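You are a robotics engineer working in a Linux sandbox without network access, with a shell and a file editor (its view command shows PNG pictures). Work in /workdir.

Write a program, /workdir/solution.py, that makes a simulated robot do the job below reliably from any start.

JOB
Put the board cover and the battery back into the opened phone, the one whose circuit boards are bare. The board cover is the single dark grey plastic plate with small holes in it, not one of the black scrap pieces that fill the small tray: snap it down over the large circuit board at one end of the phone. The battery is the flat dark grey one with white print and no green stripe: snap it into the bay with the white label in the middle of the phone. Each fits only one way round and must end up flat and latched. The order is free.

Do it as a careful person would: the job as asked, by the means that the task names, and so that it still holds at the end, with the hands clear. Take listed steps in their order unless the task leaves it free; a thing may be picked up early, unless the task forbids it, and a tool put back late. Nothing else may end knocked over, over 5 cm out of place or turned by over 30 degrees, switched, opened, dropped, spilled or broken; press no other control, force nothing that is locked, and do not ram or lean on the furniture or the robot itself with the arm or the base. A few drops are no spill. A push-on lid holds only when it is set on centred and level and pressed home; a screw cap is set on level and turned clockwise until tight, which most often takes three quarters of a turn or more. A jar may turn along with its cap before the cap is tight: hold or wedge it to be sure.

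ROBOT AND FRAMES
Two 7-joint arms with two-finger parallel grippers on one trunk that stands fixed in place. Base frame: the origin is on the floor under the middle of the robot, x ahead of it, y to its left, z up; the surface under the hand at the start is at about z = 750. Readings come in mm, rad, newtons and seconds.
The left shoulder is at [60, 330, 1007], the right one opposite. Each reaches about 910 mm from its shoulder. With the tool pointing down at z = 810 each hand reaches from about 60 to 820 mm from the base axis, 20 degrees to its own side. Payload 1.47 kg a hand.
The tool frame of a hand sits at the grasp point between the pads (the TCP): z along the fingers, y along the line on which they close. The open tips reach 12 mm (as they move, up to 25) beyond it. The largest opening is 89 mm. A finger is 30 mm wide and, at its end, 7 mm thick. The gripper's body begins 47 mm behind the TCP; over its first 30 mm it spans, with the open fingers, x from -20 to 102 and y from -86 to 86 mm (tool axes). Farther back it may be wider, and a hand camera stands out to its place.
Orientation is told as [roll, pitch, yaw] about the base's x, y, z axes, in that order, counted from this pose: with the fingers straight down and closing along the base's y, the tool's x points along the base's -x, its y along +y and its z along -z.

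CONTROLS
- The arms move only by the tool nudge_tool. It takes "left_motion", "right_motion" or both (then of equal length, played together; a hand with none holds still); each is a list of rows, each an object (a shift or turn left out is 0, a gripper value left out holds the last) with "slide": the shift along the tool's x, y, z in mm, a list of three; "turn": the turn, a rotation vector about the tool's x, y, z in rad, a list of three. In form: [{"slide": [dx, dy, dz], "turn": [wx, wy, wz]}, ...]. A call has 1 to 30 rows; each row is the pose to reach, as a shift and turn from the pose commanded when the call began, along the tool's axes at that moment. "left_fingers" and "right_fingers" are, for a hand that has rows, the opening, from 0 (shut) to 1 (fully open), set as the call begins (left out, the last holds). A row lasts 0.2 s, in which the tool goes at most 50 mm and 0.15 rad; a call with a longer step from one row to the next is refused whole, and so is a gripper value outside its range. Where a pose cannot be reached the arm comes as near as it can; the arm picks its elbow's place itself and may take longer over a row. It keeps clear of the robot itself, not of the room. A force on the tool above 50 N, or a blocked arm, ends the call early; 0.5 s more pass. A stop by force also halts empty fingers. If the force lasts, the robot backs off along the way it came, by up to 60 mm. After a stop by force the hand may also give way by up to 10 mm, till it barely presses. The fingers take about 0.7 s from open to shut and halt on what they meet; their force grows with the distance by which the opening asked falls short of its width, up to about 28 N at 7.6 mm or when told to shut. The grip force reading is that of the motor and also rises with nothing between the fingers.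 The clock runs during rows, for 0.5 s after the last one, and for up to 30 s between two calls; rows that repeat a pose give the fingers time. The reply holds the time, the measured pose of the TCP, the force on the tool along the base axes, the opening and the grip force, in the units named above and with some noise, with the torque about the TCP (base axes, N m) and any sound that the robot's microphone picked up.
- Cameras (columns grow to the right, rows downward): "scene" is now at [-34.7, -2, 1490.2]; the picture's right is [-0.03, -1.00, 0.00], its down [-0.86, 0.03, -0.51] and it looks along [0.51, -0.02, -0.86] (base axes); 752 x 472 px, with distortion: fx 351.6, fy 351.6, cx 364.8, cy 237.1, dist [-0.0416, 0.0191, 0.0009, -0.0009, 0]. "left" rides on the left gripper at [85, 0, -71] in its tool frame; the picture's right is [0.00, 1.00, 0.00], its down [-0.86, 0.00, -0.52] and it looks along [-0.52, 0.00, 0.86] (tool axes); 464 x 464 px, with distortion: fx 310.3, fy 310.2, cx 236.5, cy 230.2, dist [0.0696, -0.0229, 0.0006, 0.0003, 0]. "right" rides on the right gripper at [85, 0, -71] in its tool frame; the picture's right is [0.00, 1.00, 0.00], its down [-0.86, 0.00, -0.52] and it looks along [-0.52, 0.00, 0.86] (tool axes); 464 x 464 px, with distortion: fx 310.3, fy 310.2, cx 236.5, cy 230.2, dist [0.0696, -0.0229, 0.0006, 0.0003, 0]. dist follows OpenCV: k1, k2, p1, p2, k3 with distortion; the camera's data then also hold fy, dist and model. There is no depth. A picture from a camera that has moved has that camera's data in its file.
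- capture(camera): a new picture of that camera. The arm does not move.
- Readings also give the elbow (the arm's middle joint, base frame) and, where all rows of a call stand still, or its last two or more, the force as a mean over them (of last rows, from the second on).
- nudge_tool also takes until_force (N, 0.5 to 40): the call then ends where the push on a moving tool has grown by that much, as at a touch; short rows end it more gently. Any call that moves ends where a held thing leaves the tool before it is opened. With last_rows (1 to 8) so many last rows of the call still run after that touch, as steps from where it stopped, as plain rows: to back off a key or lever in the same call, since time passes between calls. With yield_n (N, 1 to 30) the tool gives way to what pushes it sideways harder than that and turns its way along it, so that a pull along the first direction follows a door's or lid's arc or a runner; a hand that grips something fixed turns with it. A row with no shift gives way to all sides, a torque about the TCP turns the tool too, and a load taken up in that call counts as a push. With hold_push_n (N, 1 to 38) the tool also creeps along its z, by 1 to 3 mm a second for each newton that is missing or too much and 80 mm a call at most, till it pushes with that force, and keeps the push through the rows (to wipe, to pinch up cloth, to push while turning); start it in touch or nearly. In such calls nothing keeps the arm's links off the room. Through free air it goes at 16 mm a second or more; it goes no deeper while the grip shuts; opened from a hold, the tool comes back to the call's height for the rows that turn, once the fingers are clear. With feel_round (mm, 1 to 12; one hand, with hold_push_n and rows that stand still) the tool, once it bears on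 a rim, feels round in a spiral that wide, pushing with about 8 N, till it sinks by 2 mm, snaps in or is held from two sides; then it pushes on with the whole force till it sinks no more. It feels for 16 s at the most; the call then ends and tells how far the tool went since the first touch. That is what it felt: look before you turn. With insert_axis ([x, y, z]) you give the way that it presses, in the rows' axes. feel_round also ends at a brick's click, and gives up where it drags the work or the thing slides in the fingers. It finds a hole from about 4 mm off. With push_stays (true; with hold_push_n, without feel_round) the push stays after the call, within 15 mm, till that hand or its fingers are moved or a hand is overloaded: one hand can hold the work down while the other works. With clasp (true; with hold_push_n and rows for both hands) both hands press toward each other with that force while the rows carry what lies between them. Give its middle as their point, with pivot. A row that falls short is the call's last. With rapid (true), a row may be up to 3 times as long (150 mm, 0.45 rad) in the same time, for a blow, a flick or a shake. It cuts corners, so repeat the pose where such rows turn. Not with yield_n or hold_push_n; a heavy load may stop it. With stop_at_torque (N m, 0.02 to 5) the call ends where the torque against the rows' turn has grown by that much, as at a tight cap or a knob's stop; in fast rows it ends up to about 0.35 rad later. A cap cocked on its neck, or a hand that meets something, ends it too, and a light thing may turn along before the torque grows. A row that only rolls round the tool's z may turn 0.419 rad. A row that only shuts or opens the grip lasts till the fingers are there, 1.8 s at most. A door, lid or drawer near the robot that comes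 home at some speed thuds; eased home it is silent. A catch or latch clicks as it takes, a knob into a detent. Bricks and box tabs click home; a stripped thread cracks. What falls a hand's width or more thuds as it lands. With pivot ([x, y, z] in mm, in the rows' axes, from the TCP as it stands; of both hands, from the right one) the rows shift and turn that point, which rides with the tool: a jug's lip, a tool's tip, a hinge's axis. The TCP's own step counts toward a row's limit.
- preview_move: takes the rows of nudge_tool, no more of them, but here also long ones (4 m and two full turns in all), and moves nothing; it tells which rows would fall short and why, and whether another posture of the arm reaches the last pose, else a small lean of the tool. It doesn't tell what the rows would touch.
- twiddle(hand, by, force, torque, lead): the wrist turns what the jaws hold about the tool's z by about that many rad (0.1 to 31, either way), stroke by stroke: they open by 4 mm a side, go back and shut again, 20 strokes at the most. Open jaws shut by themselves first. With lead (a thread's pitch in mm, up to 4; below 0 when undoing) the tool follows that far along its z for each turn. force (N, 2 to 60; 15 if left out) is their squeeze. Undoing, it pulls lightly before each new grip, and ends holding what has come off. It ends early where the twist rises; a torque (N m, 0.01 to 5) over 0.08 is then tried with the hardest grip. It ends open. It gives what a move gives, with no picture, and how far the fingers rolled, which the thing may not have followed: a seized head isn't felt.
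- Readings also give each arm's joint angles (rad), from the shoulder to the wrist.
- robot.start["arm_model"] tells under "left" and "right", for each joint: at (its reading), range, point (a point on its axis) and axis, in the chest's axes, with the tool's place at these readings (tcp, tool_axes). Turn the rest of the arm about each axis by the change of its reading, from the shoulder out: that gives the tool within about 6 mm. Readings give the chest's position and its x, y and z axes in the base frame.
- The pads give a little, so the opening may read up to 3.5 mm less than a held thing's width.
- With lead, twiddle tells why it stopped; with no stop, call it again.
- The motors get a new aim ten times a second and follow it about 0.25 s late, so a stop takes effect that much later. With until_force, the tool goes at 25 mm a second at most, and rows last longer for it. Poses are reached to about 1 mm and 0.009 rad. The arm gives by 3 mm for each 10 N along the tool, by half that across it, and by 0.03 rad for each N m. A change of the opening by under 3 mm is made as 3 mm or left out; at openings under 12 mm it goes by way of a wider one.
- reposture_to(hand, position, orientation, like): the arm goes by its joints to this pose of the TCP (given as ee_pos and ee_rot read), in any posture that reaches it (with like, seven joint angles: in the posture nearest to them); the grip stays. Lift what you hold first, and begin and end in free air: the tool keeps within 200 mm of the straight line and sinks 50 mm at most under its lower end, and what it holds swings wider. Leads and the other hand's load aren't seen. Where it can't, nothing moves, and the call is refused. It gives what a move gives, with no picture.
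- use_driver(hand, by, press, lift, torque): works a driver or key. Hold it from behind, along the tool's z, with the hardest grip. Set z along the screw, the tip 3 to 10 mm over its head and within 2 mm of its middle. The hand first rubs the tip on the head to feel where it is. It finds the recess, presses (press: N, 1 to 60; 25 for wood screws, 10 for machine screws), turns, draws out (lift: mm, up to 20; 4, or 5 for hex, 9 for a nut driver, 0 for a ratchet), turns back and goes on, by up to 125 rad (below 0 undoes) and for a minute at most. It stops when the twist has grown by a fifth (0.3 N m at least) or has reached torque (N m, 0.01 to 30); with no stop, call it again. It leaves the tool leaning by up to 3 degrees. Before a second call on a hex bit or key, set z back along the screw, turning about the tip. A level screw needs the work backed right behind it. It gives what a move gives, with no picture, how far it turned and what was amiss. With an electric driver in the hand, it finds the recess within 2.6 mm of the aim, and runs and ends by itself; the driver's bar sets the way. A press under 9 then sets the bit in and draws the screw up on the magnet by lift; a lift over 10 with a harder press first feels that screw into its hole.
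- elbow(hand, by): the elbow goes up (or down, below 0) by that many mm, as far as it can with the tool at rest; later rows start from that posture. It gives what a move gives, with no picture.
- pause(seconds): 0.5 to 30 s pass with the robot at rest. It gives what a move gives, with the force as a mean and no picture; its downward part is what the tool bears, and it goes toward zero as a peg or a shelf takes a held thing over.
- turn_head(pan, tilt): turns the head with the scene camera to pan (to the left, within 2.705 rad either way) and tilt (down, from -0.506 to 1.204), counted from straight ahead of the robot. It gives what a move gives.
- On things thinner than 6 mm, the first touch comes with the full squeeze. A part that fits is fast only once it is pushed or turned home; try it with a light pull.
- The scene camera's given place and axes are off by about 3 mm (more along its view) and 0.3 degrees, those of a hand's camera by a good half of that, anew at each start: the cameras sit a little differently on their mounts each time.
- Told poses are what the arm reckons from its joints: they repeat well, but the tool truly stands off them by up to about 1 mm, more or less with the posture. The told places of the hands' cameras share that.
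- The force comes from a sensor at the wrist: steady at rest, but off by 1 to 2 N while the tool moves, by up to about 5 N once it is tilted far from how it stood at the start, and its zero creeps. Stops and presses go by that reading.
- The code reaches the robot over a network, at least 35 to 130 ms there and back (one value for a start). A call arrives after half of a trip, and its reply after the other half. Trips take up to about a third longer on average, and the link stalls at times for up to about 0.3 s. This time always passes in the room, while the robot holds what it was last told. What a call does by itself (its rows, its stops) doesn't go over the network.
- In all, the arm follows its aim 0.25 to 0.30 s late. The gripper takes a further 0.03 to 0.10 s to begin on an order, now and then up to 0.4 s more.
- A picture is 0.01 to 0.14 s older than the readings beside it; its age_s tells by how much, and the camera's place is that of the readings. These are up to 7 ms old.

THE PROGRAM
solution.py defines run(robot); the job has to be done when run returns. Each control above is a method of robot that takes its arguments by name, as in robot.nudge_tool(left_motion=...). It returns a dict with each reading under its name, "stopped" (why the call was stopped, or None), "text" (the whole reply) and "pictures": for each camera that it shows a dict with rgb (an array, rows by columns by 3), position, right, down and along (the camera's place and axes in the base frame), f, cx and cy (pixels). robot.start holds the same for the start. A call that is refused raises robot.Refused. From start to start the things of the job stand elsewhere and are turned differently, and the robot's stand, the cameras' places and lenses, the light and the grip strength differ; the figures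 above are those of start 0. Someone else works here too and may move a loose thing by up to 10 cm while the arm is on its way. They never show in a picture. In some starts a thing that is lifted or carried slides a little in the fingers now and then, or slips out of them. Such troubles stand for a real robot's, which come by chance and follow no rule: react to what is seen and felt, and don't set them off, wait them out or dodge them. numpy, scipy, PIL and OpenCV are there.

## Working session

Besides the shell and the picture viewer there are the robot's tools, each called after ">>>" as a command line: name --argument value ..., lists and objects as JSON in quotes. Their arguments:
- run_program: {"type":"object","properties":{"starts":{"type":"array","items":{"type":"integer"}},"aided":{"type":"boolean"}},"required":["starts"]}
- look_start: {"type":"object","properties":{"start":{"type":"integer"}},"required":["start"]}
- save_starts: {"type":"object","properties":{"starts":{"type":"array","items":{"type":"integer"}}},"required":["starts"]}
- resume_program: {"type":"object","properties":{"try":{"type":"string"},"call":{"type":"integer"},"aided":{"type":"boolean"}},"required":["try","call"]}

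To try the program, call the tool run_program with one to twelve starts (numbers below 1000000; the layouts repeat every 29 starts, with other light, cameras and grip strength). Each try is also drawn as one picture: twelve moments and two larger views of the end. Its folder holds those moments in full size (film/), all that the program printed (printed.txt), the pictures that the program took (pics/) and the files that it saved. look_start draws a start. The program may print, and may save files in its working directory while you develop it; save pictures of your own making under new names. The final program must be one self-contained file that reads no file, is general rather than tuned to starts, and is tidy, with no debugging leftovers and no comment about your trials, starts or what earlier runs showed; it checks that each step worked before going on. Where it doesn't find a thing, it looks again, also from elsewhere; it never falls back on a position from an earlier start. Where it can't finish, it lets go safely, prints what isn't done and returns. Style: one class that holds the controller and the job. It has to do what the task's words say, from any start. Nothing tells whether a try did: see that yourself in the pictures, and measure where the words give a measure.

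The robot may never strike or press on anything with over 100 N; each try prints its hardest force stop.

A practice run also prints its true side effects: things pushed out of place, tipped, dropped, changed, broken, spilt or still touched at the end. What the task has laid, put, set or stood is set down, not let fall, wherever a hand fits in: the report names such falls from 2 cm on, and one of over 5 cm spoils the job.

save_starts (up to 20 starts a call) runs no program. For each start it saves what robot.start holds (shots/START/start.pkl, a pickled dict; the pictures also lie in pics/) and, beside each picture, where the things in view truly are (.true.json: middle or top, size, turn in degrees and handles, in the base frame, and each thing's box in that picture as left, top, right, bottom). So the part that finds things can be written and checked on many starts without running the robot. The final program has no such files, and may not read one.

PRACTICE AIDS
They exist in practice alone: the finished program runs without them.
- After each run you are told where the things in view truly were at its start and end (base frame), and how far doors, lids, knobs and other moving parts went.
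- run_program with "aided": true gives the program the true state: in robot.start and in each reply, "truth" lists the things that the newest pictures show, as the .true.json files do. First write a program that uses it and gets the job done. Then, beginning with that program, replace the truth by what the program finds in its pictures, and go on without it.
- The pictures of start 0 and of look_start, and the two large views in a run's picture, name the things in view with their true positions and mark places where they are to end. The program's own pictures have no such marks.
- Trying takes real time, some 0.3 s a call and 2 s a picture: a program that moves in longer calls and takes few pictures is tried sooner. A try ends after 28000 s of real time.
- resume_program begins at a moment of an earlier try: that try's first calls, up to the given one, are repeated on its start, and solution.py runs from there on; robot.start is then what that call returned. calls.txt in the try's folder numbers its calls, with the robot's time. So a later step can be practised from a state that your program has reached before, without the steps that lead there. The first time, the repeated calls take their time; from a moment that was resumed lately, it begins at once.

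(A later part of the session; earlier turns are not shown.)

>>> run_program --starts '[2,3,5,9]'

```text
start 2: the program ran to its end; ended at 598 s after 448 calls; force stops 0; side effects: none; picture: runs/019_start2/film.png
truly, at the start (base frame, mm): opened phone middle [625.0, 9.0, 753.0], turned -86.0 degrees; charger switch middle [675.0, -399.0, 770.0], slid to 0.0 (shut 0.0, open 14.0); curved tweezers middle [671.0, -230.0, 758.0], turned 138.0 degrees; curved tweezers leg middle [680.0, -229.0, 756.0], turned to -0.0 degrees (shut 0.0, open 6.0); metal spudger middle [681.0, -180.0, 754.0], turned -158.0 degrees; black board cover middle [540.0, 100.0, 752.0], turned 90.0 degrees; blue double brush middle [688.0, -153.0, 759.0], turned -63.0 degrees; battery charger middle [714.0, -434.0, 758.0], turned -90.0 degrees; old phone battery middle [540.0, -100.0, 753.0], turned 90.0 degrees; long volume key middle [585.0, 54.0, 754.0], slid to -0.0 (shut 0.0, open 1.0); green toothbrush middle [823.0, -304.0, 758.0], turned -13.0 degrees; small speckled brush middle [836.0, -261.0, 753.0], turned 2.0 degrees; long maroon brush middle [830.0, -276.0, 755.0], turned 0.0 degrees; new phone battery middle [550.0, -550.0, 753.0], turned -78.0 degrees; red screwdriver middle [856.0, -245.0, 757.0], turned 8.0 degrees; broad tweezers leg middle [837.0, -232.0, 756.0], turned to -0.0 degrees (shut 0.0, open 4.0)
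truly, at the end (base frame, mm): opened phone middle [628.0, 8.0, 753.0], turned -86.0 degrees; new phone battery middle [550.0, -550.0, 753.0], turned -78.0 degrees; charger switch middle [675.0, -399.0, 770.0], slid to 0.0 (shut 0.0, open 14.0); steel parts dish middle [560.0, -670.0, 771.0], turned -90.0 degrees; battery charger middle [714.0, -434.0, 758.0], turned -90.0 degrees; curved tweezers middle [671.0, -230.0, 758.0], turned 138.0 degrees; curved tweezers leg middle [680.0, -229.0, 756.0], turned to -0.0 degrees (shut 0.0, open 6.0)
truly, parts that move: charger switch slides from 0 (shut) to 14 (open) mm: 0 at the start, 0 to 0 on the way, 0 at the end; curved tweezers leg turns from 0 (shut) to 6 (open) degrees: -0 at the start, -0 to -0 on the way, -0 at the end; long volume key slides from 0 (shut) to 1 (open) mm: -0 at the start, -0 to -0 on the way, -0 at the end; broad tweezers leg turns from 0 (shut) to 4 (open) degrees: -0 at the start, -0 to -0 on the way, -0 at the end; screwdriver swivel turns from 0 (shut) to 360 (open) degrees: 0 at the start, 0 to 0 on the way, 0 at the end; phone power key slides from 0 (shut) to 1 (open) mm: -0 at the start, -0 to -0 on the way, -0 at the end; straight tweezers leg turns from 0 (shut) to 8 (open) degrees: -0 at the start, -0 to -0 on the way, -0 at the end
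Setback: the board cover slipped out of the fingers
Setback: test drop
Setback: the fingers did not get hold of the board cover
Setback: the fingers did not get hold of the board cover
Setback: the fingers did not get hold of the board cover
Setback: the fingers did not get hold of the board cover
Setback: the fingers did not get hold of the board cover
Setback: the fingers did not get hold of the board cover
Setback: the board cover slipped out of the fingers
The board cover is latched in the phone.
Setback: the battery slipped out of the fingers
Setback: test drop
Setback: the battery slipped out of the fingers
Setback: the battery slipped out of the fingers
Setback: the battery slipped out of the fingers
The battery is latched in the phone.

start 3: the program ran to its end; ended at 509 s after 404 calls; force stops 0; side effects: none; picture: runs/019_start3/film.png
truly, at the start (base frame, mm): opened phone middle [651.0, 53.0, 753.0], turned 94.0 degrees; black board cover middle [540.0, 100.0, 752.0], turned 90.0 degrees; old phone battery middle [540.0, -100.0, 753.0], turned 90.0 degrees; metal spudger middle [681.0, -180.0, 754.0], turned -158.0 degrees; blue double brush middle [688.0, -153.0, 759.0], turned -63.0 degrees; curved tweezers middle [671.0, -230.0, 758.0], turned 138.0 degrees; curved tweezers leg middle [680.0, -229.0, 756.0], turned to -0.0 degrees (shut 0.0, open 6.0); precision screwdriver middle [744.0, -93.0, 757.0], turned -144.0 degrees; white back cover middle [768.0, 96.0, 754.0], turned 136.0 degrees; charger switch middle [675.0, -399.0, 770.0], slid to 0.0 (shut 0.0, open 14.0)
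truly, at the end (base frame, mm): opened phone middle [653.0, 55.0, 753.0], turned 92.0 degrees; new phone battery middle [550.0, -550.0, 753.0], turned -78.0 degrees; charger switch middle [675.0, -399.0, 770.0], slid to 0.0 (shut 0.0, open 14.0); steel parts dish middle [560.0, -670.0, 771.0], turned -90.0 degrees; battery charger middle [714.0, -434.0, 758.0], turned -90.0 degrees; curved tweezers middle [671.0, -230.0, 758.0], turned 138.0 degrees; curved tweezers leg middle [680.0, -229.0, 756.0], turned to -0.0 degrees (shut 0.0, open 6.0)
truly, parts that move: curved tweezers leg turns from 0 (shut) to 6 (open) degrees: -0 at the start, -0 to -0 on the way, -0 at the end; charger switch slides from 0 (shut) to 14 (open) mm: 0 at the start, 0 to 0 on the way, 0 at the end; screwdriver swivel turns from 0 (shut) to 360 (open) degrees: 0 at the start, 0 to 0 on the way, 0 at the end; phone power key slides from 0 (shut) to 1 (open) mm: -0 at the start, -0 to -0 on the way, -0 at the end; long volume key slides from 0 (shut) to 1 (open) mm: -0 at the start, -0 to -0 on the way, -0 at the end; straight tweezers leg turns from 0 (shut) to 8 (open) degrees: -0 at the start, -0 to -0 on the way, -0 at the end; broad tweezers leg turns from 0 (shut) to 4 (open) degrees: -0 at the start, -0 to -0 on the way, -0 at the end
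Setback: test drop
Setback: the fingers did not get hold of the board cover
Setback: the fingers did not get hold of the board cover
Setback: the fingers did not get hold of the board cover
Setback: the fingers did not get hold of the board cover
Setback: test drop
Setback: the board cover slipped out of the fingers
The board cover is latched in the phone.
Setback: the battery slipped out of the fingers
Setback: the battery slipped out of the fingers
Setback: the battery slipped out of the fingers
Setback: test drop
The battery is latched in the phone.

start 5: the program ran to its end; ended at 1178 s after 989 calls; force stops 0; side effects: none; picture: runs/019_start5/film.png
truly, at the start (base frame, mm): opened phone middle [664.0, 36.0, 753.0], turned 90.0 degrees; curved tweezers middle [671.0, -230.0, 758.0], turned 138.0 degrees; curved tweezers leg middle [680.0, -229.0, 756.0], turned to -0.0 degrees (shut 0.0, open 6.0); metal spudger middle [681.0, -180.0, 754.0], turned -158.0 degrees; charger switch middle [675.0, -399.0, 770.0], slid to 0.0 (shut 0.0, open 14.0); blue double brush middle [688.0, -153.0, 759.0], turned -63.0 degrees; old phone battery middle [540.0, -100.0, 753.0], turned 90.0 degrees; battery charger middle [714.0, -434.0, 758.0], turned -90.0 degrees; green toothbrush middle [823.0, -304.0, 758.0], turned -13.0 degrees; small speckled brush middle [836.0, -261.0, 753.0], turned 2.0 degrees; black board cover middle [540.0, 100.0, 752.0], turned 90.0 degrees; long maroon brush middle [830.0, -276.0, 755.0], turned 0.0 degrees; red screwdriver middle [856.0, -245.0, 757.0], turned 8.0 degrees; precision screwdriver middle [744.0, -93.0, 757.0], turned -144.0 degrees; flat wooden brush middle [811.0, -166.0, 754.0], turned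 -7.0 degrees; broad tweezers leg middle [837.0, -232.0, 756.0], turned to -0.0 degrees (shut 0.0, open 4.0)
truly, at the end (base frame, mm): opened phone middle [667.0, 33.0, 753.0], turned 90.0 degrees; new phone battery middle [550.0, -550.0, 753.0], turned -78.0 degrees; charger switch middle [675.0, -399.0, 770.0], slid to 0.0 (shut 0.0, open 14.0); steel parts dish middle [560.0, -670.0, 771.0], turned -90.0 degrees; battery charger middle [714.0, -434.0, 758.0], turned -90.0 degrees; curved tweezers middle [671.0, -230.0, 758.0], turned 138.0 degrees; curved tweezers leg middle [680.0, -230.0, 756.0], turned to -0.0 degrees (shut 0.0, open 6.0)
truly, parts that move: curved tweezers leg turns from 0 (shut) to 6 (open) degrees: -0 at the start, -0 to -0 on the way, -0 at the end; charger switch slides from 0 (shut) to 14 (open) mm: 0 at the start, 0 to 0 on the way, 0 at the end; broad tweezers leg turns from 0 (shut) to 4 (open) degrees: -0 at the start, -0 to -0 on the way, -0 at the end; long volume key slides from 0 (shut) to 1 (open) mm: -0 at the start, -0 to -0 on the way, -0 at the end; screwdriver swivel turns from 0 (shut) to 360 (open) degrees: 0 at the start, 0 to 0 on the way, 0 at the end; phone power key slides from 0 (shut) to 1 (open) mm: -0 at the start, -0 to -0 on the way, -0 at the end; straight tweezers leg turns from 0 (shut) to 8 (open) degrees: -0 at the start, -0 to -0 on the way, -0 at the end
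Setback: test drop
Setback: the fingers did not get hold of the board cover
Setback: test drop
Setback: the fingers did not get hold of the board cover
Setback: the fingers did not get hold of the board cover
Setback: the fingers did not get hold of the board cover
Setback: the fingers did not get hold of the board cover
Setback: no hand can take the board cover to its seat
Setback: no hand can take the board cover to its seat
Setback: the fingers did not get hold of the board cover
Setback: the fingers did not get hold of the board cover
Setback: the fingers did not get hold of the board cover
Setback: the fingers did not get hold of the board cover
Setback: the fingers did not get hold of the board cover
Not done: the board cover is not latched in the phone.
Setback: test drop
Setback: test drop
Setback: test drop
Setback: the battery did not go into its guide
Setback: the battery did not go into its guide
Setback: the battery did not go into its guide
Setback: the battery did not go into its guide
Setback: the battery did not go into its guide
Setback: the battery did not go into its guide
Setback: the battery did not go into its guide
Setback: the battery did not go into its guide
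Setback: the battery did not go into its guide
Setback: the battery did not go into its guide
Setback: the battery did not go into its guide
Not done: the battery is not latched in the phone.

start 9: the program ran to its end; ended at 1267 s after 1064 calls; force stops 0; side effects: none; picture: runs/019_start9/film.png
truly, at the start (base frame, mm): opened phone middle [602.0, 55.0, 753.0], turned 1.0 degrees; curved tweezers middle [621.0, -180.0, 758.0], turned 138.0 degrees; curved tweezers leg middle [631.0, -179.0, 756.0], turned to -0.0 degrees (shut 0.0, open 6.0); metal spudger middle [631.0, -130.0, 754.0], turned -158.0 degrees; blue double brush middle [638.0, -103.0, 759.0], turned -63.0 degrees; charger switch middle [625.0, -349.0, 770.0], slid to 0.0 (shut 0.0, open 14.0); old phone battery middle [490.0, -50.0, 753.0], turned 90.0 degrees; black board cover middle [490.0, 150.0, 752.0], turned 90.0 degrees; precision screwdriver middle [694.0, -43.0, 757.0], turned -144.0 degrees; green toothbrush middle [773.0, -254.0, 758.0], turned -13.0 degrees; battery charger middle [664.0, -384.0, 758.0], turned -90.0 degrees; small speckled brush middle [786.0, -211.0, 753.0], turned 2.0 degrees; flat wooden brush middle [761.0, -116.0, 754.0], turned -7.0 degrees; long maroon brush middle [781.0, -226.0, 755.0], turned 0.0 degrees; red screwdriver middle [806.0, -195.0, 757.0], turned 8.0 degrees; broad tweezers leg middle [787.0, -182.0, 756.0], turned to -0.0 degrees (shut 0.0, open 4.0)
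truly, at the end (base frame, mm): opened phone middle [529.0, 43.0, 753.0], turned 2.0 degrees; new phone battery middle [500.0, -500.0, 753.0], turned -78.0 degrees; steel parts dish middle [510.0, -620.0, 771.0], turned -90.0 degrees; charger switch middle [625.0, -349.0, 770.0], slid to 0.0 (shut 0.0, open 14.0); battery charger middle [664.0, -384.0, 758.0], turned -90.0 degrees; curved tweezers middle [621.0, -180.0, 758.0], turned 138.0 degrees; curved tweezers leg middle [630.0, -180.0, 756.0], turned to -0.0 degrees (shut 0.0, open 6.0)
truly, parts that move: curved tweezers leg turns from 0 (shut) to 6 (open) degrees: -0 at the start, -0 to -0 on the way, -0 at the end; charger switch slides from 0 (shut) to 14 (open) mm: 0 at the start, 0 to 0 on the way, 0 at the end; broad tweezers leg turns from 0 (shut) to 4 (open) degrees: -0 at the start, -0 to -0 on the way, -0 at the end; screwdriver swivel turns from 0 (shut) to 360 (open) degrees: 0 at the start, 0 to 0 on the way, 0 at the end; long volume key slides from 0 (shut) to 1 (open) mm: -0 at the start, -0 to -0 on the way, -0 at the end; phone power key slides from 0 (shut) to 1 (open) mm: -0 at the start, -0 to -0 on the way, -0 at the end; straight tweezers leg turns from 0 (shut) to 8 (open) degrees: -0 at the start, -0 to -0 on the way, -0 at the end
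Setback: test drop
Setback: test drop
Setback: the fingers did not get hold of the board cover
Setback: the fingers did not get hold of the board cover
Setback: the fingers did not get hold of the board cover
Setback: the fingers did not get hold of the board cover
Setback: the fingers did not get hold of the board cover
Setback: the fingers did not get hold of the board cover
Setback: the fingers did not get hold of the board cover
Setback: the fingers did not get hold of the board cover
Setback: the fingers did not get hold of the board cover
Setback: the fingers did not get hold of the board cover
Setback: the fingers did not get hold of the board cover
Setback: the fingers did not get hold of the board cover
Not done: the board cover is not latched in the phone.
Setback: test drop
Setback: test drop
Setback: test drop
Setback: the battery did not go into its guide
Setback: the battery did not go into its guide
Setback: the battery did not go into its guide
Setback: the battery did not go into its guide
Setback: the battery did not go into its guide
Setback: the battery did not go into its guide
Setback: the battery did not go into its guide
Setback: the battery did not go into its guide
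Setback: the battery did not go into its guide
Setback: the battery did not go into its guide
Setback: the battery did not go into its guide
Not done: the battery is not latched in the phone.
```

```bash
cd /workdir && for s in 2 3 5 9; do echo == $s; awk '/plan/{print substr($0,1,175)} /DROP/{print} /did not get hold/{print "      FAIL", substr(p2,5,90)} /set_in board|put_aside/{print "      OK  ", substr(p2,5,90)} /latched/{exit} /^    mv/{p2=p1;p1=$0}' runs/019_start$s/log.txt | sed 's/cam.*floor/floor/' | head -24; done
```

```text
== 2
  plan ('left', (1, 0)) tips [[-0.9, 5.4, -0.9], [-0.9, -0.9, -0.9]] offset [-49.44, -78.83, -5.05] [0.0, 0.0, 176.36] floor 0.0 j7 -2.105
      OK   mv l [539.6, 99.4, 773.7] [0.0, -0.002, 3.141] Fz 2.6 w 47.7  
  plan ('left', (3, 0)) tips [[-0.9, -0.9, -0.9], [-0.9, -0.9, -0.9]] offset [-45.48, -78.84, -5.05] [0.0, 0.0, 14.76] floor 0.12 j7 -1.848
      OK   mv l [540.8, 94.5, 774.0] [0.002, 0.0, -2.822] Fz 2.0 w 47.7  
  DROP board cover [-13.  -6.]
  plan ('left', (1, 0)) tips [[0.8, 0.8, 0.8], [1.4, 1.4, 1.3]] offset [-12.49, -5.98, 0.29] [0.59, 0.08, -2.46] floor 0.12 j7 0.941
      FAIL mv l [615.9, 66.9, 782.8] [-0.002, -0.001, 0.023] Fz 3.8 w 38.8  
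  plan ('left', (0, 0)) tips [[1.3, 1.3, 1.3], [1.4, 1.4, 1.4]] offset [-12.98, -6.73, 0.08] [0.09, 0.04, -2.18] floor 0.12 j7 -2.093
      FAIL mv l [616.3, 67.0, 778.9] [0.004, 0.0, -1.545] Fz 4.1 w 60.8  
  plan ('left', (1, 0)) tips [[1.7, 1.7, 1.7], [1.6, 1.6, 1.6]] offset [-12.69, -10.59, -0.26] [0.06, -0.31, -2.55] floor 0.12 j7 2.522
      FAIL mv l [611.8, 67.7, 782.6] [-0.009, 0.0, 0.021] Fz 4.0 w 39.1  
  plan ('left', (0, 0)) tips [[1.6, 1.6, 1.6], [1.6, 1.6, 1.6]] offset [-7.6, -10.0, -0.15] [0.05, 0.02, -2.38] floor 0.12 j7 -2.068
      FAIL mv l [612.1, 60.3, 779.3] [0.009, -0.004, -1.545] Fz 5.0 w 61.2  
  plan ('left', (1, 0)) tips [[1.5, 1.5, 1.5], [1.8, 1.8, 1.7]] offset [-7.03, -10.39, -0.27] [0.33, -0.05, -2.03] floor 0.12 j7 2.524
      FAIL mv l [612.3, 60.5, 782.7] [-0.007, -0.002, 0.03] Fz 3.2 w 38.8  
  plan ('left', (0, 0)) tips [[1.9, 1.9, 1.9], [2.5, 2.6, 2.4]] offset [-8.09, -9.73, -0.84] [0.66, 0.1, -0.65] floor 0.12 j7 -2.051
      FAIL mv l [611.8, 61.7, 776.7] [0.007, 0.007, -1.517] Fz 2.2 w 60.8  
  plan ('left', (0, 0)) tips [[0.4, 0.4, 0.4], [1.7, 1.6, 1.6]] offset [-7.08, -15.23, 0.06] [1.65, -0.08, -2.16] floor 0.12 j7 2.564
      OK   mv l [605.8, 59.8, 774.3] [0.029, -0.002, -1.538] Fz -0.4 w 69.9  
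== 3
  plan ('left', (1, 0)) tips [[-0.9, -0.9, -0.9], [-0.9, -0.9, -0.9]] offset [100.13, 108.16, -5.05] [0.0, 0.0, -3.67] floor 0.0 j7 -2.761
      OK   mv l [540.8, 101.1, 773.5] [0.002, 0.001, 3.138] Fz 3.1 w 47.7  
  DROP board cover [-7. -1.]
  plan ('left', (0, 0)) tips [[0.5, 0.5, 0.5], [1.6, 1.6, 1.6]] offset [-6.94, 0.5, -0.12] [-0.08, -0.08, 3.72] floor -0.38 j7 0.386
      FAIL mv l [656.3, -1.2, 778.3] [0.009, 0.014, 1.696] Fz 5.0 w 61.2  
  plan ('left', (1, 0)) tips [[0.2, 0.2, 0.2], [1.7, 1.7, 1.8]] offset [-7.85, 3.19, -0.16] [-0.48, -0.05, 3.51] floor -0.38 j7 -1.08
      FAIL mv l [651.9, -0.2, 780.5] [0.002, 0.014, -3.025] Fz 2.5 w 38.8  
  plan ('left', (0, -10)) tips [[1.4, 0.2, 1.4], [2.1, 2.0, 2.2]] offset [-12.41, 3.16, -0.39] [-0.76, 0.1, 5.65] floor -0.38 j7 0.386
      FAIL mv l [652.5, -12.5, 777.4] [-0.002, -0.005, 1.709] Fz 5.1 w 61.6  
  plan ('left', (1, 0)) tips [[0.5, 0.5, 0.5], [1.9, 1.6, 1.9]] offset [-12.81, 7.27, -0.01] [-1.56, -0.13, 5.02] floor -0.38 j7 -1.049
      FAIL mv l [645.4, -1.3, 780.4] [-0.009, 0.03, -3.009] Fz 1.7 w 39.1  
  plan ('left', (1, 0)) tips [[-0.6, -0.5, -0.4], [-0.3, -0.7, -0.1]] offset [-16.99, 5.77, 0.33] [-2.21, -4.93, 1.8] floor -0.38 j7 0.403
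      OK   mv l [646.4, -8.1, 778.1] [-0.084, 0.044, -3.067] Fz 0.5 w 47.7  
  DROP board cover [-4. -0.]
  plan ('left', (1, 0)) tips [[-0.9, -0.9, -0.9], [-0.2, -0.3, -0.1]] offset [-3.05, 0.03, 1.75] [-0.56, -0.12, 1.3] floor -0.38 j7 0.328
      OK   mv l [652.1, 8.5, 779.6] [-0.006, 0.009, -3.07] Fz 0.8 w 47.7  
  plan ('left', (2, 0)) tips [[-0.8, -0.7, -0.7], [0.7, 0.6, 0.6]] offset [-20.62, 24.8, -0.4] [-3.55, -3.33, 1.63] floor -0.38 j7 0.351
      OK   mv l [626.7, -10.9, 773.0] [0.058, 0.058, -1.496] Fz 0.4 w 69.9  
== 5
  plan ('left', (1, 0)) tips [[-0.9, -0.9, -0.9], [-0.9, -0.9, -0.9]] offset [109.96, 124.33, -5.05] [0.0, 0.0, -0.06] floor 0.0 j7 -2.934
      OK   mv l [539.9, 98.5, 774.2] [0.002, 0.0, 3.138] Fz 2.7 w 47.5  
  DROP board cover [-0. -4.]
  plan ('left', (1, 0)) tips [[0.7, 0.7, 0.7], [0.7, 0.7, 0.7]] offset [-0.33, -5.29, 0.8] [-0.04, 0.09, -2.84] floor 0.32 j7 0.175
      FAIL mv l [669.5, -12.1, 783.6] [0.016, 0.005, 3.086] Fz 4.3 w 38.8  
  plan ('left', (1, 0)) tips [[1.5, 1.5, 1.5], [0.4, 0.4, 0.4]] offset [3.14, -5.48, -0.04] [0.03, 0.06, -3.1] floor 0.32 j7 0.162
      OK   mv l [669.3, -8.7, 779.9] [0.007, -0.004, 3.087] Fz 0.1 w 47.5  
  DROP board cover [ 61. -30.]
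  plan ('left', (1, 0)) tips [[2.5, 2.2, 2.8], [2.2, 2.0, 2.5]] offset [60.84, -30.43, -0.53] [-1.53, 1.63, 0.49] floor 0.32 j7 0.086
      FAIL mv l [693.8, 50.3, 783.0] [0.035, 0.023, -3.135] Fz 2.8 w 38.8  
  plan ('left', (1, -10)) tips [[2.8, 2.5, 3.0], [2.5, 2.3, 2.8]] offset [69.14, -29.61, -0.84] [-1.45, 1.63, 0.13] floor 0.32 j7 0.127
      FAIL mv l [703.4, 60.4, 783.0] [0.033, 0.019, -3.141] Fz 4.8 w 37.6  
  plan ('left', (2, 0)) tips [[2.2, 2.0, 2.5], [2.1, 1.9, 2.3]] offset [69.93, -29.2, -0.61] [-1.12, 1.54, -0.27] floor 0.32 j7 0.105
      FAIL mv l [694.2, 58.7, 779.5] [0.017, -0.03, -1.576] Fz 4.6 w 61.2  
  plan ('left', (0, 0)) tips [[2.1, 1.8, 2.4], [2.2, 2.0, 2.3]] offset [70.19, -29.79, -0.6] [-0.85, 1.71, -0.21] floor 0.32 j7 1.63
      FAIL mv l [693.8, 59.7, 779.4] [-0.019, 0.028, 1.564] Fz 4.3 w 61.2  
  plan ('left', (1, -10)) tips [[2.4, 2.1, 2.7], [2.4, 2.2, 2.6]] offset [69.91, -28.92, -0.66] [-1.19, 1.8, -0.47] floor 0.32 j7 -1.389
      FAIL mv l [702.4, 59.6, 782.8] [0.036, 0.026, 3.131] Fz 4.0 w 38.8  
  plan ('left', (1, 0)) tips [[2.1, 1.8, 2.4], [2.0, 1.8, 2.2]] offset [68.92, -28.69, -0.39] [-1.22, 1.65, -0.58] floor 0.32 j7 0.108
      FAIL mv l [693.0, 55.4, 782.8] [0.033, 0.016, 3.131] Fz 2.7 w 38.8  
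  plan ('left', (0, 0)) tips [[2.3, 2.0, 2.6], [2.0, 1.8, 2.3]] offset [73.66, -29.21, -0.3] [-1.52, 1.69, 0.06] floor 0.32 j7 0.12
      FAIL mv l [694.1, 61.3, 779.3] [-0.019, 0.026, 1.567] Fz 5.2 w 61.6  
  plan ('left', (1, 0)) tips [[2.3, 1.9, 2.6], [2.3, 2.1, 2.5]] offset [73.9, -29.03, -0.54] [-1.14, 1.86, -0.12] floor 0.32 j7 -1.37
      FAIL mv l [694.2, 60.8, 782.9] [0.031, 0.018, 3.138] Fz 4.0 w 38.8  
== 9
  plan ('left', (1, 0)) tips [[-0.9, -0.9, -0.9], [-0.9, -0.9, -0.9]] offset [9.44, 109.06, -5.05] [0.0, 0.0, 89.04] floor 0.0 j7 -2.808
      OK   mv l [491.4, 149.0, 773.6] [0.002, 0.002, 3.135] Fz 3.1 w 47.7  
  DROP board cover [27. 23.]
  plan ('left', (0, 0)) tips [[0.6, 0.5, 0.8], [2.1, 2.1, 2.0]] offset [25.6, 24.74, -0.13] [-1.29, 2.52, 2.97] floor 0.22 j7 -1.087
      OK   mv l [508.8, 67.0, 775.2] [-0.014, 0.046, 0.07] Fz -0.1 w 70.1  
  DROP board cover [45. 33.]
  plan ('left', (1, 0)) tips [[1.5, 1.4, 1.8], [2.1, 2.1, 2.1]] offset [45.34, 32.13, -0.77] [-0.13, 1.76, 0.35] floor 0.22 j7 -2.648
      FAIL mv l [529.0, 71.5, 782.2] [0.026, 0.01, 1.599] Fz 4.9 w 38.7  
  plan ('left', (2, 0)) tips [[1.4, 1.6, 1.6], [1.6, 1.6, 1.5]] offset [47.61, 30.62, -0.47] [0.34, 1.2, 0.45] floor 0.22 j7 -1.161
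      FAIL mv l [531.2, 72.6, 775.6] [-0.014, -0.033, -3.112] Fz 1.4 w 60.8  
  plan ('left', (1, 0)) tips [[1.2, 1.1, 1.5], [1.7, 1.7, 1.7]] offset [48.17, 35.55, -0.48] [-0.07, 1.61, 0.66] floor 0.22 j7 0.288
      FAIL mv l [531.4, 76.5, 782.1] [0.031, 0.002, 1.599] Fz 2.6 w 38.7  
  plan ('left', (0, 0)) tips [[0.8, 1.0, 0.9], [1.5, 1.5, 1.4]] offset [48.79, 35.08, -0.51] [-0.65, 1.14, 0.59] floor 0.22 j7 -1.155
      FAIL mv l [532.8, 76.1, 778.3] [-0.002, 0.022, 0.03] Fz 3.2 w 61.1  
  plan ('left', (1, 0)) tips [[2.1, 2.1, 2.4], [2.1, 2.3, 1.9]] offset [49.22, 27.09, -0.62] [0.94, 1.54, -0.11] floor 0.22 j7 -2.623
      FAIL mv l [532.7, 67.5, 782.1] [0.025, -0.007, 1.587] Fz 4.1 w 38.7  
  plan ('left', (0, 0)) tips [[1.6, 1.5, 1.8], [1.8, 1.9, 1.8]] offset [50.04, 25.75, -0.5] [0.39, 1.58, -0.23] floor 0.22 j7 -1.147
      FAIL mv l [534.3, 67.0, 778.3] [0.014, 0.023, 0.015] Fz 3.1 w 61.1  
  plan ('left', (1, 0)) tips [[2.3, 2.0, 2.5], [2.2, 2.4, 2.1]] offset [51.27, 29.01, -0.73] [0.98, 1.57, -0.08] floor 0.22 j7 -2.616
      FAIL mv l [534.7, 69.0, 782.1] [0.028, -0.005, 1.583] Fz 7.0 w 38.4  
  plan ('left', (0, 0)) tips [[1.4, 1.6, 1.6], [1.7, 1.7, 1.6]] offset [47.69, 28.72, -0.64] [0.12, 1.16, 0.08] floor 0.22 j7 -1.15
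      FAIL mv l [527.5, 71.7, 778.5] [0.011, 0.028, 0.033] Fz 8.2 w 61.1  
  plan ('left', (3, -10)) tips [[2.3, 2.2, 2.6], [2.3, 2.5, 2.2]] offset [48.02, 28.29, -0.78] [0.99, 1.66, -0.44] floor 0.22 j7 -2.592
      FAIL mv l [527.8, 82.0, 782.2] [-0.031, 0.007, -1.553] Fz 3.8 w 38.7  
```

```bash
cd /workdir && ls && cat mk.sh && cat vis.py
```

```text
ba.py
ctl0.py
dev.py
drop.py
exp1.py
job.py
job_v1.py
lib0.py
log.py
mk.sh
pics
runs
shots
show.py
solution.py
start0
v
vis.py
vis_old.py
vis_v1.py
#!/bin/sh
cd /workdir && cat vis.py job.py "$@" > solution.py && python -c "import solution"
"""Snaps the board cover and the battery back into the opened phone.

Lengths are in mm, poses are 4 x 4 matrices in the base frame. A thing's own frame lies in the middle of
its foot; in the assembled phone all three frames point the same way, x toward the small circuit board.
"""
from itertools import product

import cv2
import numpy as np
from numpy.linalg import inv, norm
from scipy.ndimage import gaussian_filter1d, map_coordinates
from scipy.spatial.transform import Rotation


def frame(xyz=(0, 0, 0), turn=(0, 0, 0)):
    """Pose from a place and a rotation vector."""
    pose = np.eye(4)
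    pose[:3, :3] = Rotation.from_rotvec(turn).as_matrix()
    pose[:3, 3] = xyz
    return pose


def spin(yaw):
    return frame(turn=(0, 0, yaw))


def apply(pose, points):
    return points @ pose[:3, :3].T + pose[:3, 3]


def yaw_of(pose):
    return np.arctan2(-pose[0, 1], pose[1, 1])


# What the things look like. An edge is a row: x, y, z, normal x, normal y, foot z, kind. The normal points
# to the brighter side. An outline that faces the camera shows at its foot, or is unusable if that is NaN.
# Relief is matt on glossy, so its brighter side changes with the light.
OUTLINE, PRINT, RELIEF = range(3)
FLAT = (5, 5, 3, 0.004, 0.004, 0.1)                     # slack of a fit, along and about x, y and z
LOOSE = (5, 5, 5, 0.1, 0.1, 0.1)


def line(start, end, z, kind=PRINT, foot=None):
    """Straight edge, brighter to its right."""
    span = np.subtract(end, start)
    count = round(norm(span) / 1.5)
    normal = span[::-1] * [1, -1] / (norm(span) + 1e-9)
    rows = [[*(start + span * (k + 0.5) / count), z, *normal, z if foot is None else foot, kind] for k in range(count)]
    return np.reshape(rows, (-1, 7))


def patch(x0, x1, y0, y1, z, radius=0.0, kind=PRINT, foot=None):
    """Edges of a rounded rectangle: a dark body if they are its outline, else a bright mark."""
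    corners = np.array([(x1, y1), (x0, y1), (x0, y0), (x1, y0)]) - radius * np.array([(1, 1), (-1, 1), (-1, -1), (1, -1)])
    count = int(np.ceil(radius * 1.2))
    rows = []
    for side, outward in enumerate(np.array([(0, 1), (-1, 0), (0, -1), (1, 0)])):
        for angle in (side + (np.arange(count) + 0.5) / max(count, 1)) * np.pi / 2:
            normal = np.array([np.cos(angle), np.sin(angle)])
            rows.append([*(corners[side] + radius * normal), z, *normal, z if foot is None else foot, kind])
        rows += list(line(corners[side] + radius * outward, corners[(side + 1) % 4] + radius * outward, z, kind, foot))
    return np.array(rows) * (1 if kind == OUTLINE else [1, 1, 1, -1, -1, 1, 1])


def disc(x, y, radius, z, kind=PRINT):
    return patch(x - radius, x + radius, y - radius, y + radius, z, radius, kind)


def hole(x, y, radius, z):
    return disc(x, y, radius, z) * [1, 1, 1, -1, -1, 1, 1]


def cover_edges():
    """Round corners at -x and two notches at +x; only the ribs reach down to the foot."""
    rounded = patch(-23.8, 99, -35, 35, 3.5, 7.15, OUTLINE, 1.15)
    square = patch(-99, 23.8, -35, 35, 3.5, 0, OUTLINE, 1.15)
    rows = np.vstack([rounded[rounded[:, 0] < 0], square[square[:, 0] > 0]])
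    x, y = rows[:, 0], rows[:, 1]
    rows[(abs(y) > 34.9) & (x > -12), 5] = 0.0
    rows[(x < -23.7) & (abs(y) < 19), 5] = 0.5
    rows[(x > 23.7) & ((abs(y - 12) < 4.3) | (abs(y + 11.6) < 5.2)), 0] = 22.1
    return np.vstack([rows, disc(-9.8, 0, 3.7, 3.85, RELIEF), disc(0.2, 0, 3.7, 3.85, RELIEF),
                      hole(-9.8, 0, 1.6, 3.85), hole(0.2, 0, 1.6, 3.85), hole(-4.8, 0, 10.7, 3.5), disc(-4.8, 0, 9.9, 3.5),
                      *(hole(x, y, 1.4, 3.5) for x, half in ((-17.2, 28), (-0.1, 31), (19.8, 31)) for y in (half, -half)),
                      hole(19.8, 0, 1.4, 3.5),
                      patch(4.35, 9.65, 1.3, 13.8, 3.35, 2.6, RELIEF), patch(4.75, 10.05, -23.7, -12.2, 3.35, 2.6, RELIEF),
                      patch(3.3, 13.9, 19.15, 21.8, 3.5, 0, RELIEF), disc(12.2, 15.9, 1.45, 3.35, RELIEF)])


def with_cover(phone, cover):
    """The phone as it looks once the cover hides its large circuit board."""
    own, added = phone["edges"], cover["edges"].copy()
    added = added[added[:, 0] < 22]
    added[:, :3] += cover["seat"]
    added[:, 5] = np.where(added[:, 6] == OUTLINE, np.nan, added[:, 2])
    return dict(phone, edges=np.vstack([own[own[:, 0] > -23], added]), blocks=phone["blocks"] + [(-71, -23, -35, 35, 8.6)])


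def marks_of(thing):
    """The thing without its outline, which misleads against a dark ground."""
    return dict(thing, edges=thing["edges"][thing["edges"][:, 6] != OUTLINE])


PHONE = dict(name="phone", size=(142, 72, 5.05), blocks=[
    (-71, 71, -36, 36, 5.05), (-56, -27, -38, 0, 5.05), (-62, -23, -30, 30, 6.2)], edges=np.vstack([
    patch(-71, 71, -36, 36, 5.05, 10, OUTLINE, np.nan), patch(-3.2, 31, -16.2, 16, 3.2),
    patch(55.5, 61.25, -3.25, 7.9, 5), patch(62.1, 64.8, -14.95, -13.65, 5), patch(62.05, 64.85, -18.05, -16.65, 5),
    disc(66, 22, 1.7, 5), disc(66, -22, 1.7, 5), disc(55.1, 30.8, 1.7, 5), disc(55, -30.85, 1.65, 5),
    line((51.6, 16), (51.6, 26), 5.05), patch(-45, -33, 28.3, 30.3, 5), disc(-27, 0, 2.1, 5),
    disc(-27, 30.85, 2, 5), patch(-49, -38.8, 1.9, 11.8, 6.1), line((-51.45, -28), (-51.45, -6), 6.1),
    line((-50.45, 20), (-50.45, 13), 6.1)]))
COVER = dict(name="board cover", size=(47.6, 70, 3.5), seat=(-46.75, 0, 5.05), grips=(1, 3, 0, 2), tips=-0.9, lead=0.0,
             edges=cover_edges())
BATTERY = dict(name="battery", size=(73, 64, 4.6), seat=(14, 0, 3.2), grips=(0, 2), tips=1.0, lead=0.3, edges=np.vstack([
    patch(-36.5, 36.5, -32, 32, 4.6, 0, OUTLINE, 0), patch(-34.65, -31.15, 17.1, 29.1, 4.65),
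    patch(17.2, 26.55, 15.1, 24.5, 4.6, 2), patch(-29, -10.05, 21.3, 26, 4.6), line((32.5, -8), (32.5, 14), 4.6),
    line((-29.15, -17), (-29.15, 1), 4.6), line((-11, -17.1), (-29, -17.1), 4.6), line((15, -13.95), (-9, -13.95), 4.6),
    line((-12, 0.95), (7.5, 0.95), 4.6), line((34, -27.6), (-34, -27.6), 4.55, RELIEF)]))


def project(picture, points):
    axes = np.array([picture["right"], picture["down"], picture["along"]])
    x, y, depth = np.moveaxis((points - picture["position"]) @ axes.T, -1, 0)
    depth = np.maximum(depth, 0.5 * np.hypot(x, y) + 1e-6)
    x, y = x / depth, y / depth
    k1, k2, p1, p2, k3 = picture["dist"]
    r2 = x * x + y * y
    gain = 1 + r2 * (k1 + r2 * (k2 + r2 * k3))
    u = x * gain + 2 * p1 * x * y + p2 * (r2 + 2 * x * x)
    v = y * gain + p1 * (r2 + 2 * y * y) + 2 * p2 * x * y
    return np.stack([picture["f"] * u + picture["cx"], picture["fy"] * v + picture["cy"]], -1)


def light(picture):
    return ((picture["rgb"] / 255.0) ** 2.2 @ [0.3, 0.59, 0.11]).astype(np.float32)


def in_sight(picture, points, boxes):
    """Which points are in the picture and behind none of the boxes (pose, low corner, high corner)."""
    pixels = project(picture, points)
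    height, width = picture["rgb"].shape[:2]
    seen = ((pixels > 3) & (pixels < [width - 4, height - 4])).all(-1)
    for pose, low, high in boxes:
        eye = apply(inv(pose), np.array(picture["position"]))
        ray = apply(inv(pose), points) - eye + 1e-9
        a, b = (low - eye) / ray, (high - eye) / ray
        enter, leave = np.minimum(a, b).max(-1), np.maximum(a, b).min(-1)
        seen &= (enter > leave) | (enter > 1) | (leave < 0)
    return seen


def edge_points(edges, eye):
    """Where the edges show from the eye, in the thing's frame, and which of them are usable from there."""
    facing = ((eye[:2] - edges[:, :2]) * edges[:, 3:5]).sum(1) > 0
    heights = np.where(facing, edges[:, 5], edges[:, 2])
    return np.c_[edges[:, :2], np.nan_to_num(heights, nan=2.0)], ~np.isnan(heights)


def candidates(picture, thing, guess, reach, turn, cell, boxes, count):
    """Poses within reach and turn of the guess where the picture's slopes, seen from above, match the edges."""
    edges, top = thing["edges"], thing["size"][2]
    radius = np.hypot(*thing["size"][:2]) / 2
    half = int((radius + 6) / cell)
    xs, ys = (cell * np.arange(-int(r / cell) - half, int(r / cell) + half + 1) for r in reach)
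    grid = np.stack(np.meshgrid(xs, ys, top, indexing="ij"), -1)[:, :, 0]
    pixels = project(picture, apply(guess, grid)).astype(np.float32)
    above = np.log(cv2.remap(cv2.GaussianBlur(light(picture), (0, 0), 0.6), pixels, None, cv2.INTER_LINEAR) + 0.01)
    dx, dy = np.gradient(cv2.GaussianBlur(above, (0, 0), 0.8))
    seen = cv2.erode(in_sight(picture, apply(guess, grid), boxes).astype(np.uint8), np.ones((3, 3)))
    strength, angle = seen * np.hypot(dx, dy) / (np.hypot(dx, dy) + 0.08), np.arctan2(dy, dx)
    slopes = np.stack([strength * wave(k * angle) for k in (1, 2) for wave in (np.cos, np.sin)], -1).astype(np.float32)
    eye = apply(inv(guess), np.array(picture["position"]))
    found = []
    for yaw in np.linspace(-turn, turn, 2 * int(np.ceil(turn * radius / (2 * cell))) + 1):
        points = apply(spin(yaw), edge_points(edges, apply(spin(-yaw), eye))[0])
        points = eye + (points - eye) * (top - eye[2]) / (points[:, 2:] - eye[2])
        cells = np.clip(np.round(points[:, :2] / cell).astype(int) + half, 0, 2 * half)
        heading = np.arctan2(edges[:, 4], edges[:, 3]) + yaw
        stencil = np.zeros((2 * half + 1, 2 * half + 1, 4), np.float32)
        np.add.at(stencil, tuple(cells.T), np.stack([((edges[:, 6] == RELIEF) == (k == 2)) * wave(k * heading)
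                                                     for k in (1, 2) for wave in (np.cos, np.sin)], -1))
        _, best, _, (column, row) = cv2.minMaxLoc(cv2.matchTemplate(slopes, stencil, cv2.TM_CCORR))
        found.append((best, yaw, grid[row + half, column + half, :2]))
    kept = []
    for _, yaw, place in sorted(found, key=lambda item: -item[0]):
        if all(norm(place - other) > 15 or np.cos(yaw - heading) < 0.9 for heading, other in kept):
            kept.append((yaw, place))
    return [guess @ frame((*place, 0), (0, 0, yaw)) for yaw, place in kept[:count]]


def edge_offsets(image, pixels, normals, either_way, span):
    """How far along each normal the strongest step in brightness lies, and whether there is one."""
    steps = np.arange(-span - 2, span + 2.01, 0.25)
    places = pixels[:, None] + steps[:, None] * normals[:, None]
    along = normals[:, None, ::-1] * [1, -1]
    profile = np.mean([map_coordinates(image, np.moveaxis(places + k * along, -1, 0)[::-1], order=1, mode="nearest")
                       for k in (-1, 0, 1)], axis=0)
    rise = gaussian_filter1d(profile, 2.4, order=1) * 4
    rise[either_way] = abs(rise[either_way])
    before, here, after = rise[:, 7:-9], rise[:, 8:-8], rise[:, 9:-7]
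    contrast = np.where((here >= before) & (here > after), here / (profile[:, 8:-8] + 0.004), 0)
    best = np.arange(len(pixels)), contrast.argmax(1)
    bend = np.minimum(before[best] - 2 * here[best] + after[best], -1e-12)
    sharp = contrast[best] > 0.04
    return np.where(sharp, steps[8:-8][best[1]] + 0.125 * (before[best] - after[best]) / bend, 0), sharp


def fit(picture, thing, guess, slack, boxes, spans):
    """Lays the thing's edges on those of the picture; slack is how far its pose may be from the guess.

    Gives the pose, the number of marks in sight and the shares of outline and marks that match.
    """
    edges, image, change = thing["edges"], light(picture), np.zeros(6)
    stiffness = np.diag(1 / np.square(slack))

    def moved(by):
        return guess @ frame(by[:3], by[3:])

    for span in spans:
        points, usable = edge_points(edges, apply(inv(moved(change)), np.array(picture["position"])))
        pixels = project(picture, apply(moved(change), points))
        tangents = project(picture, apply(moved(change), points + edges[:, [4, 3, 2]] * [-0.1, 0.1, 0])) - pixels
        normals = tangents[:, ::-1] * [-1, 1] / norm(tangents, axis=1, keepdims=True)
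        seen = usable & in_sight(picture, apply(moved(change), points), boxes)
        offsets, sharp = edge_offsets(image, pixels, normals, edges[:, 6] == RELIEF, span)
        slopes = np.stack([((project(picture, apply(moved(change + 1e-4 * axis), points)) - pixels) * normals).sum(1)
                           for axis in np.eye(6)], 1) / 1e-4
        step = np.zeros(6)
        for scale in np.geomspace(span / 1.5, span / 5, 8):
            weights = (seen & sharp) / (1 + ((offsets - slopes @ step) / scale) ** 2) ** 2 / (2 * scale) ** 2
            step = np.linalg.solve(slopes.T @ (slopes * weights[:, None]) + stiffness,
                                   slopes.T @ (weights * offsets) - stiffness @ change)
        change = change + step
    good, mark = seen & sharp & (abs(offsets - slopes @ step) < 0.6), edges[:, 6] != OUTLINE
    return dict(pose=moved(change), seen=(seen & mark).sum(), outline=(good & ~mark).sum() / max((seen & ~mark).sum(), 1),
                marks=(good & mark).sum() / max((seen & mark).sum(), 1), dbg=(pixels, seen, good, offsets - slopes @ step))


def refine(picture, thing, guess, slack, boxes, reach=5):
    """The better of a narrow and a wide fit from the best match close to the guess."""
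    guess = candidates(picture, thing, guess, (reach, reach), 0.07, 0.6, boxes, 1)[0]
    return max((fit(picture, thing, guess, slack, boxes, (*wide, 3, 2, 1.25, 1.25)) for wide in ((), (6, 4))), key=score)


def refine_leaning(picture, part, guess, boxes, reach=5):
    """The fit of a part that may lie tilted and against any ground."""
    best = refine(picture, marks_of(part), guess, LOOSE, boxes, reach)
    if best["marks"] < 0.93:
        leans = [best["pose"] @ frame(turn=(x, y, 0)) for x, y in product((-0.12, 0, 0.12), repeat=2)]
        best = max([best] + [refine(picture, marks_of(part), lean, LOOSE, boxes) for lean in leans], key=score)
    return fit(picture, part, best["pose"], (1e-3,) * 3 + (1e-5,) * 3, boxes, (1.25,))


def score(found):
    return found["marks"] + found["outline"]


def shows_green(picture, thing, pose):
    x, y, z = thing["size"]
    face = np.array([(u * x, v * y, z) for u, v in product(np.linspace(-0.45, 0.45, 30), repeat=2)])
    pixels = project(picture, apply(pose, face)).astype(np.float32)[None]
    red, green, blue = cv2.remap(picture["rgb"], pixels, None, cv2.INTER_LINEAR)[0].T.astype(float)
    return np.mean(green > 1.3 * np.maximum(red, blue) + 10) > 0.02


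def is_genuine(picture, thing, found):
    return (found["seen"] >= 40 and (found["marks"] > 0.6 or found["marks"] > 0.45 and found["outline"] > 0.85)
            and not (thing is BATTERY and shows_green(picture, thing, found["pose"])))
```

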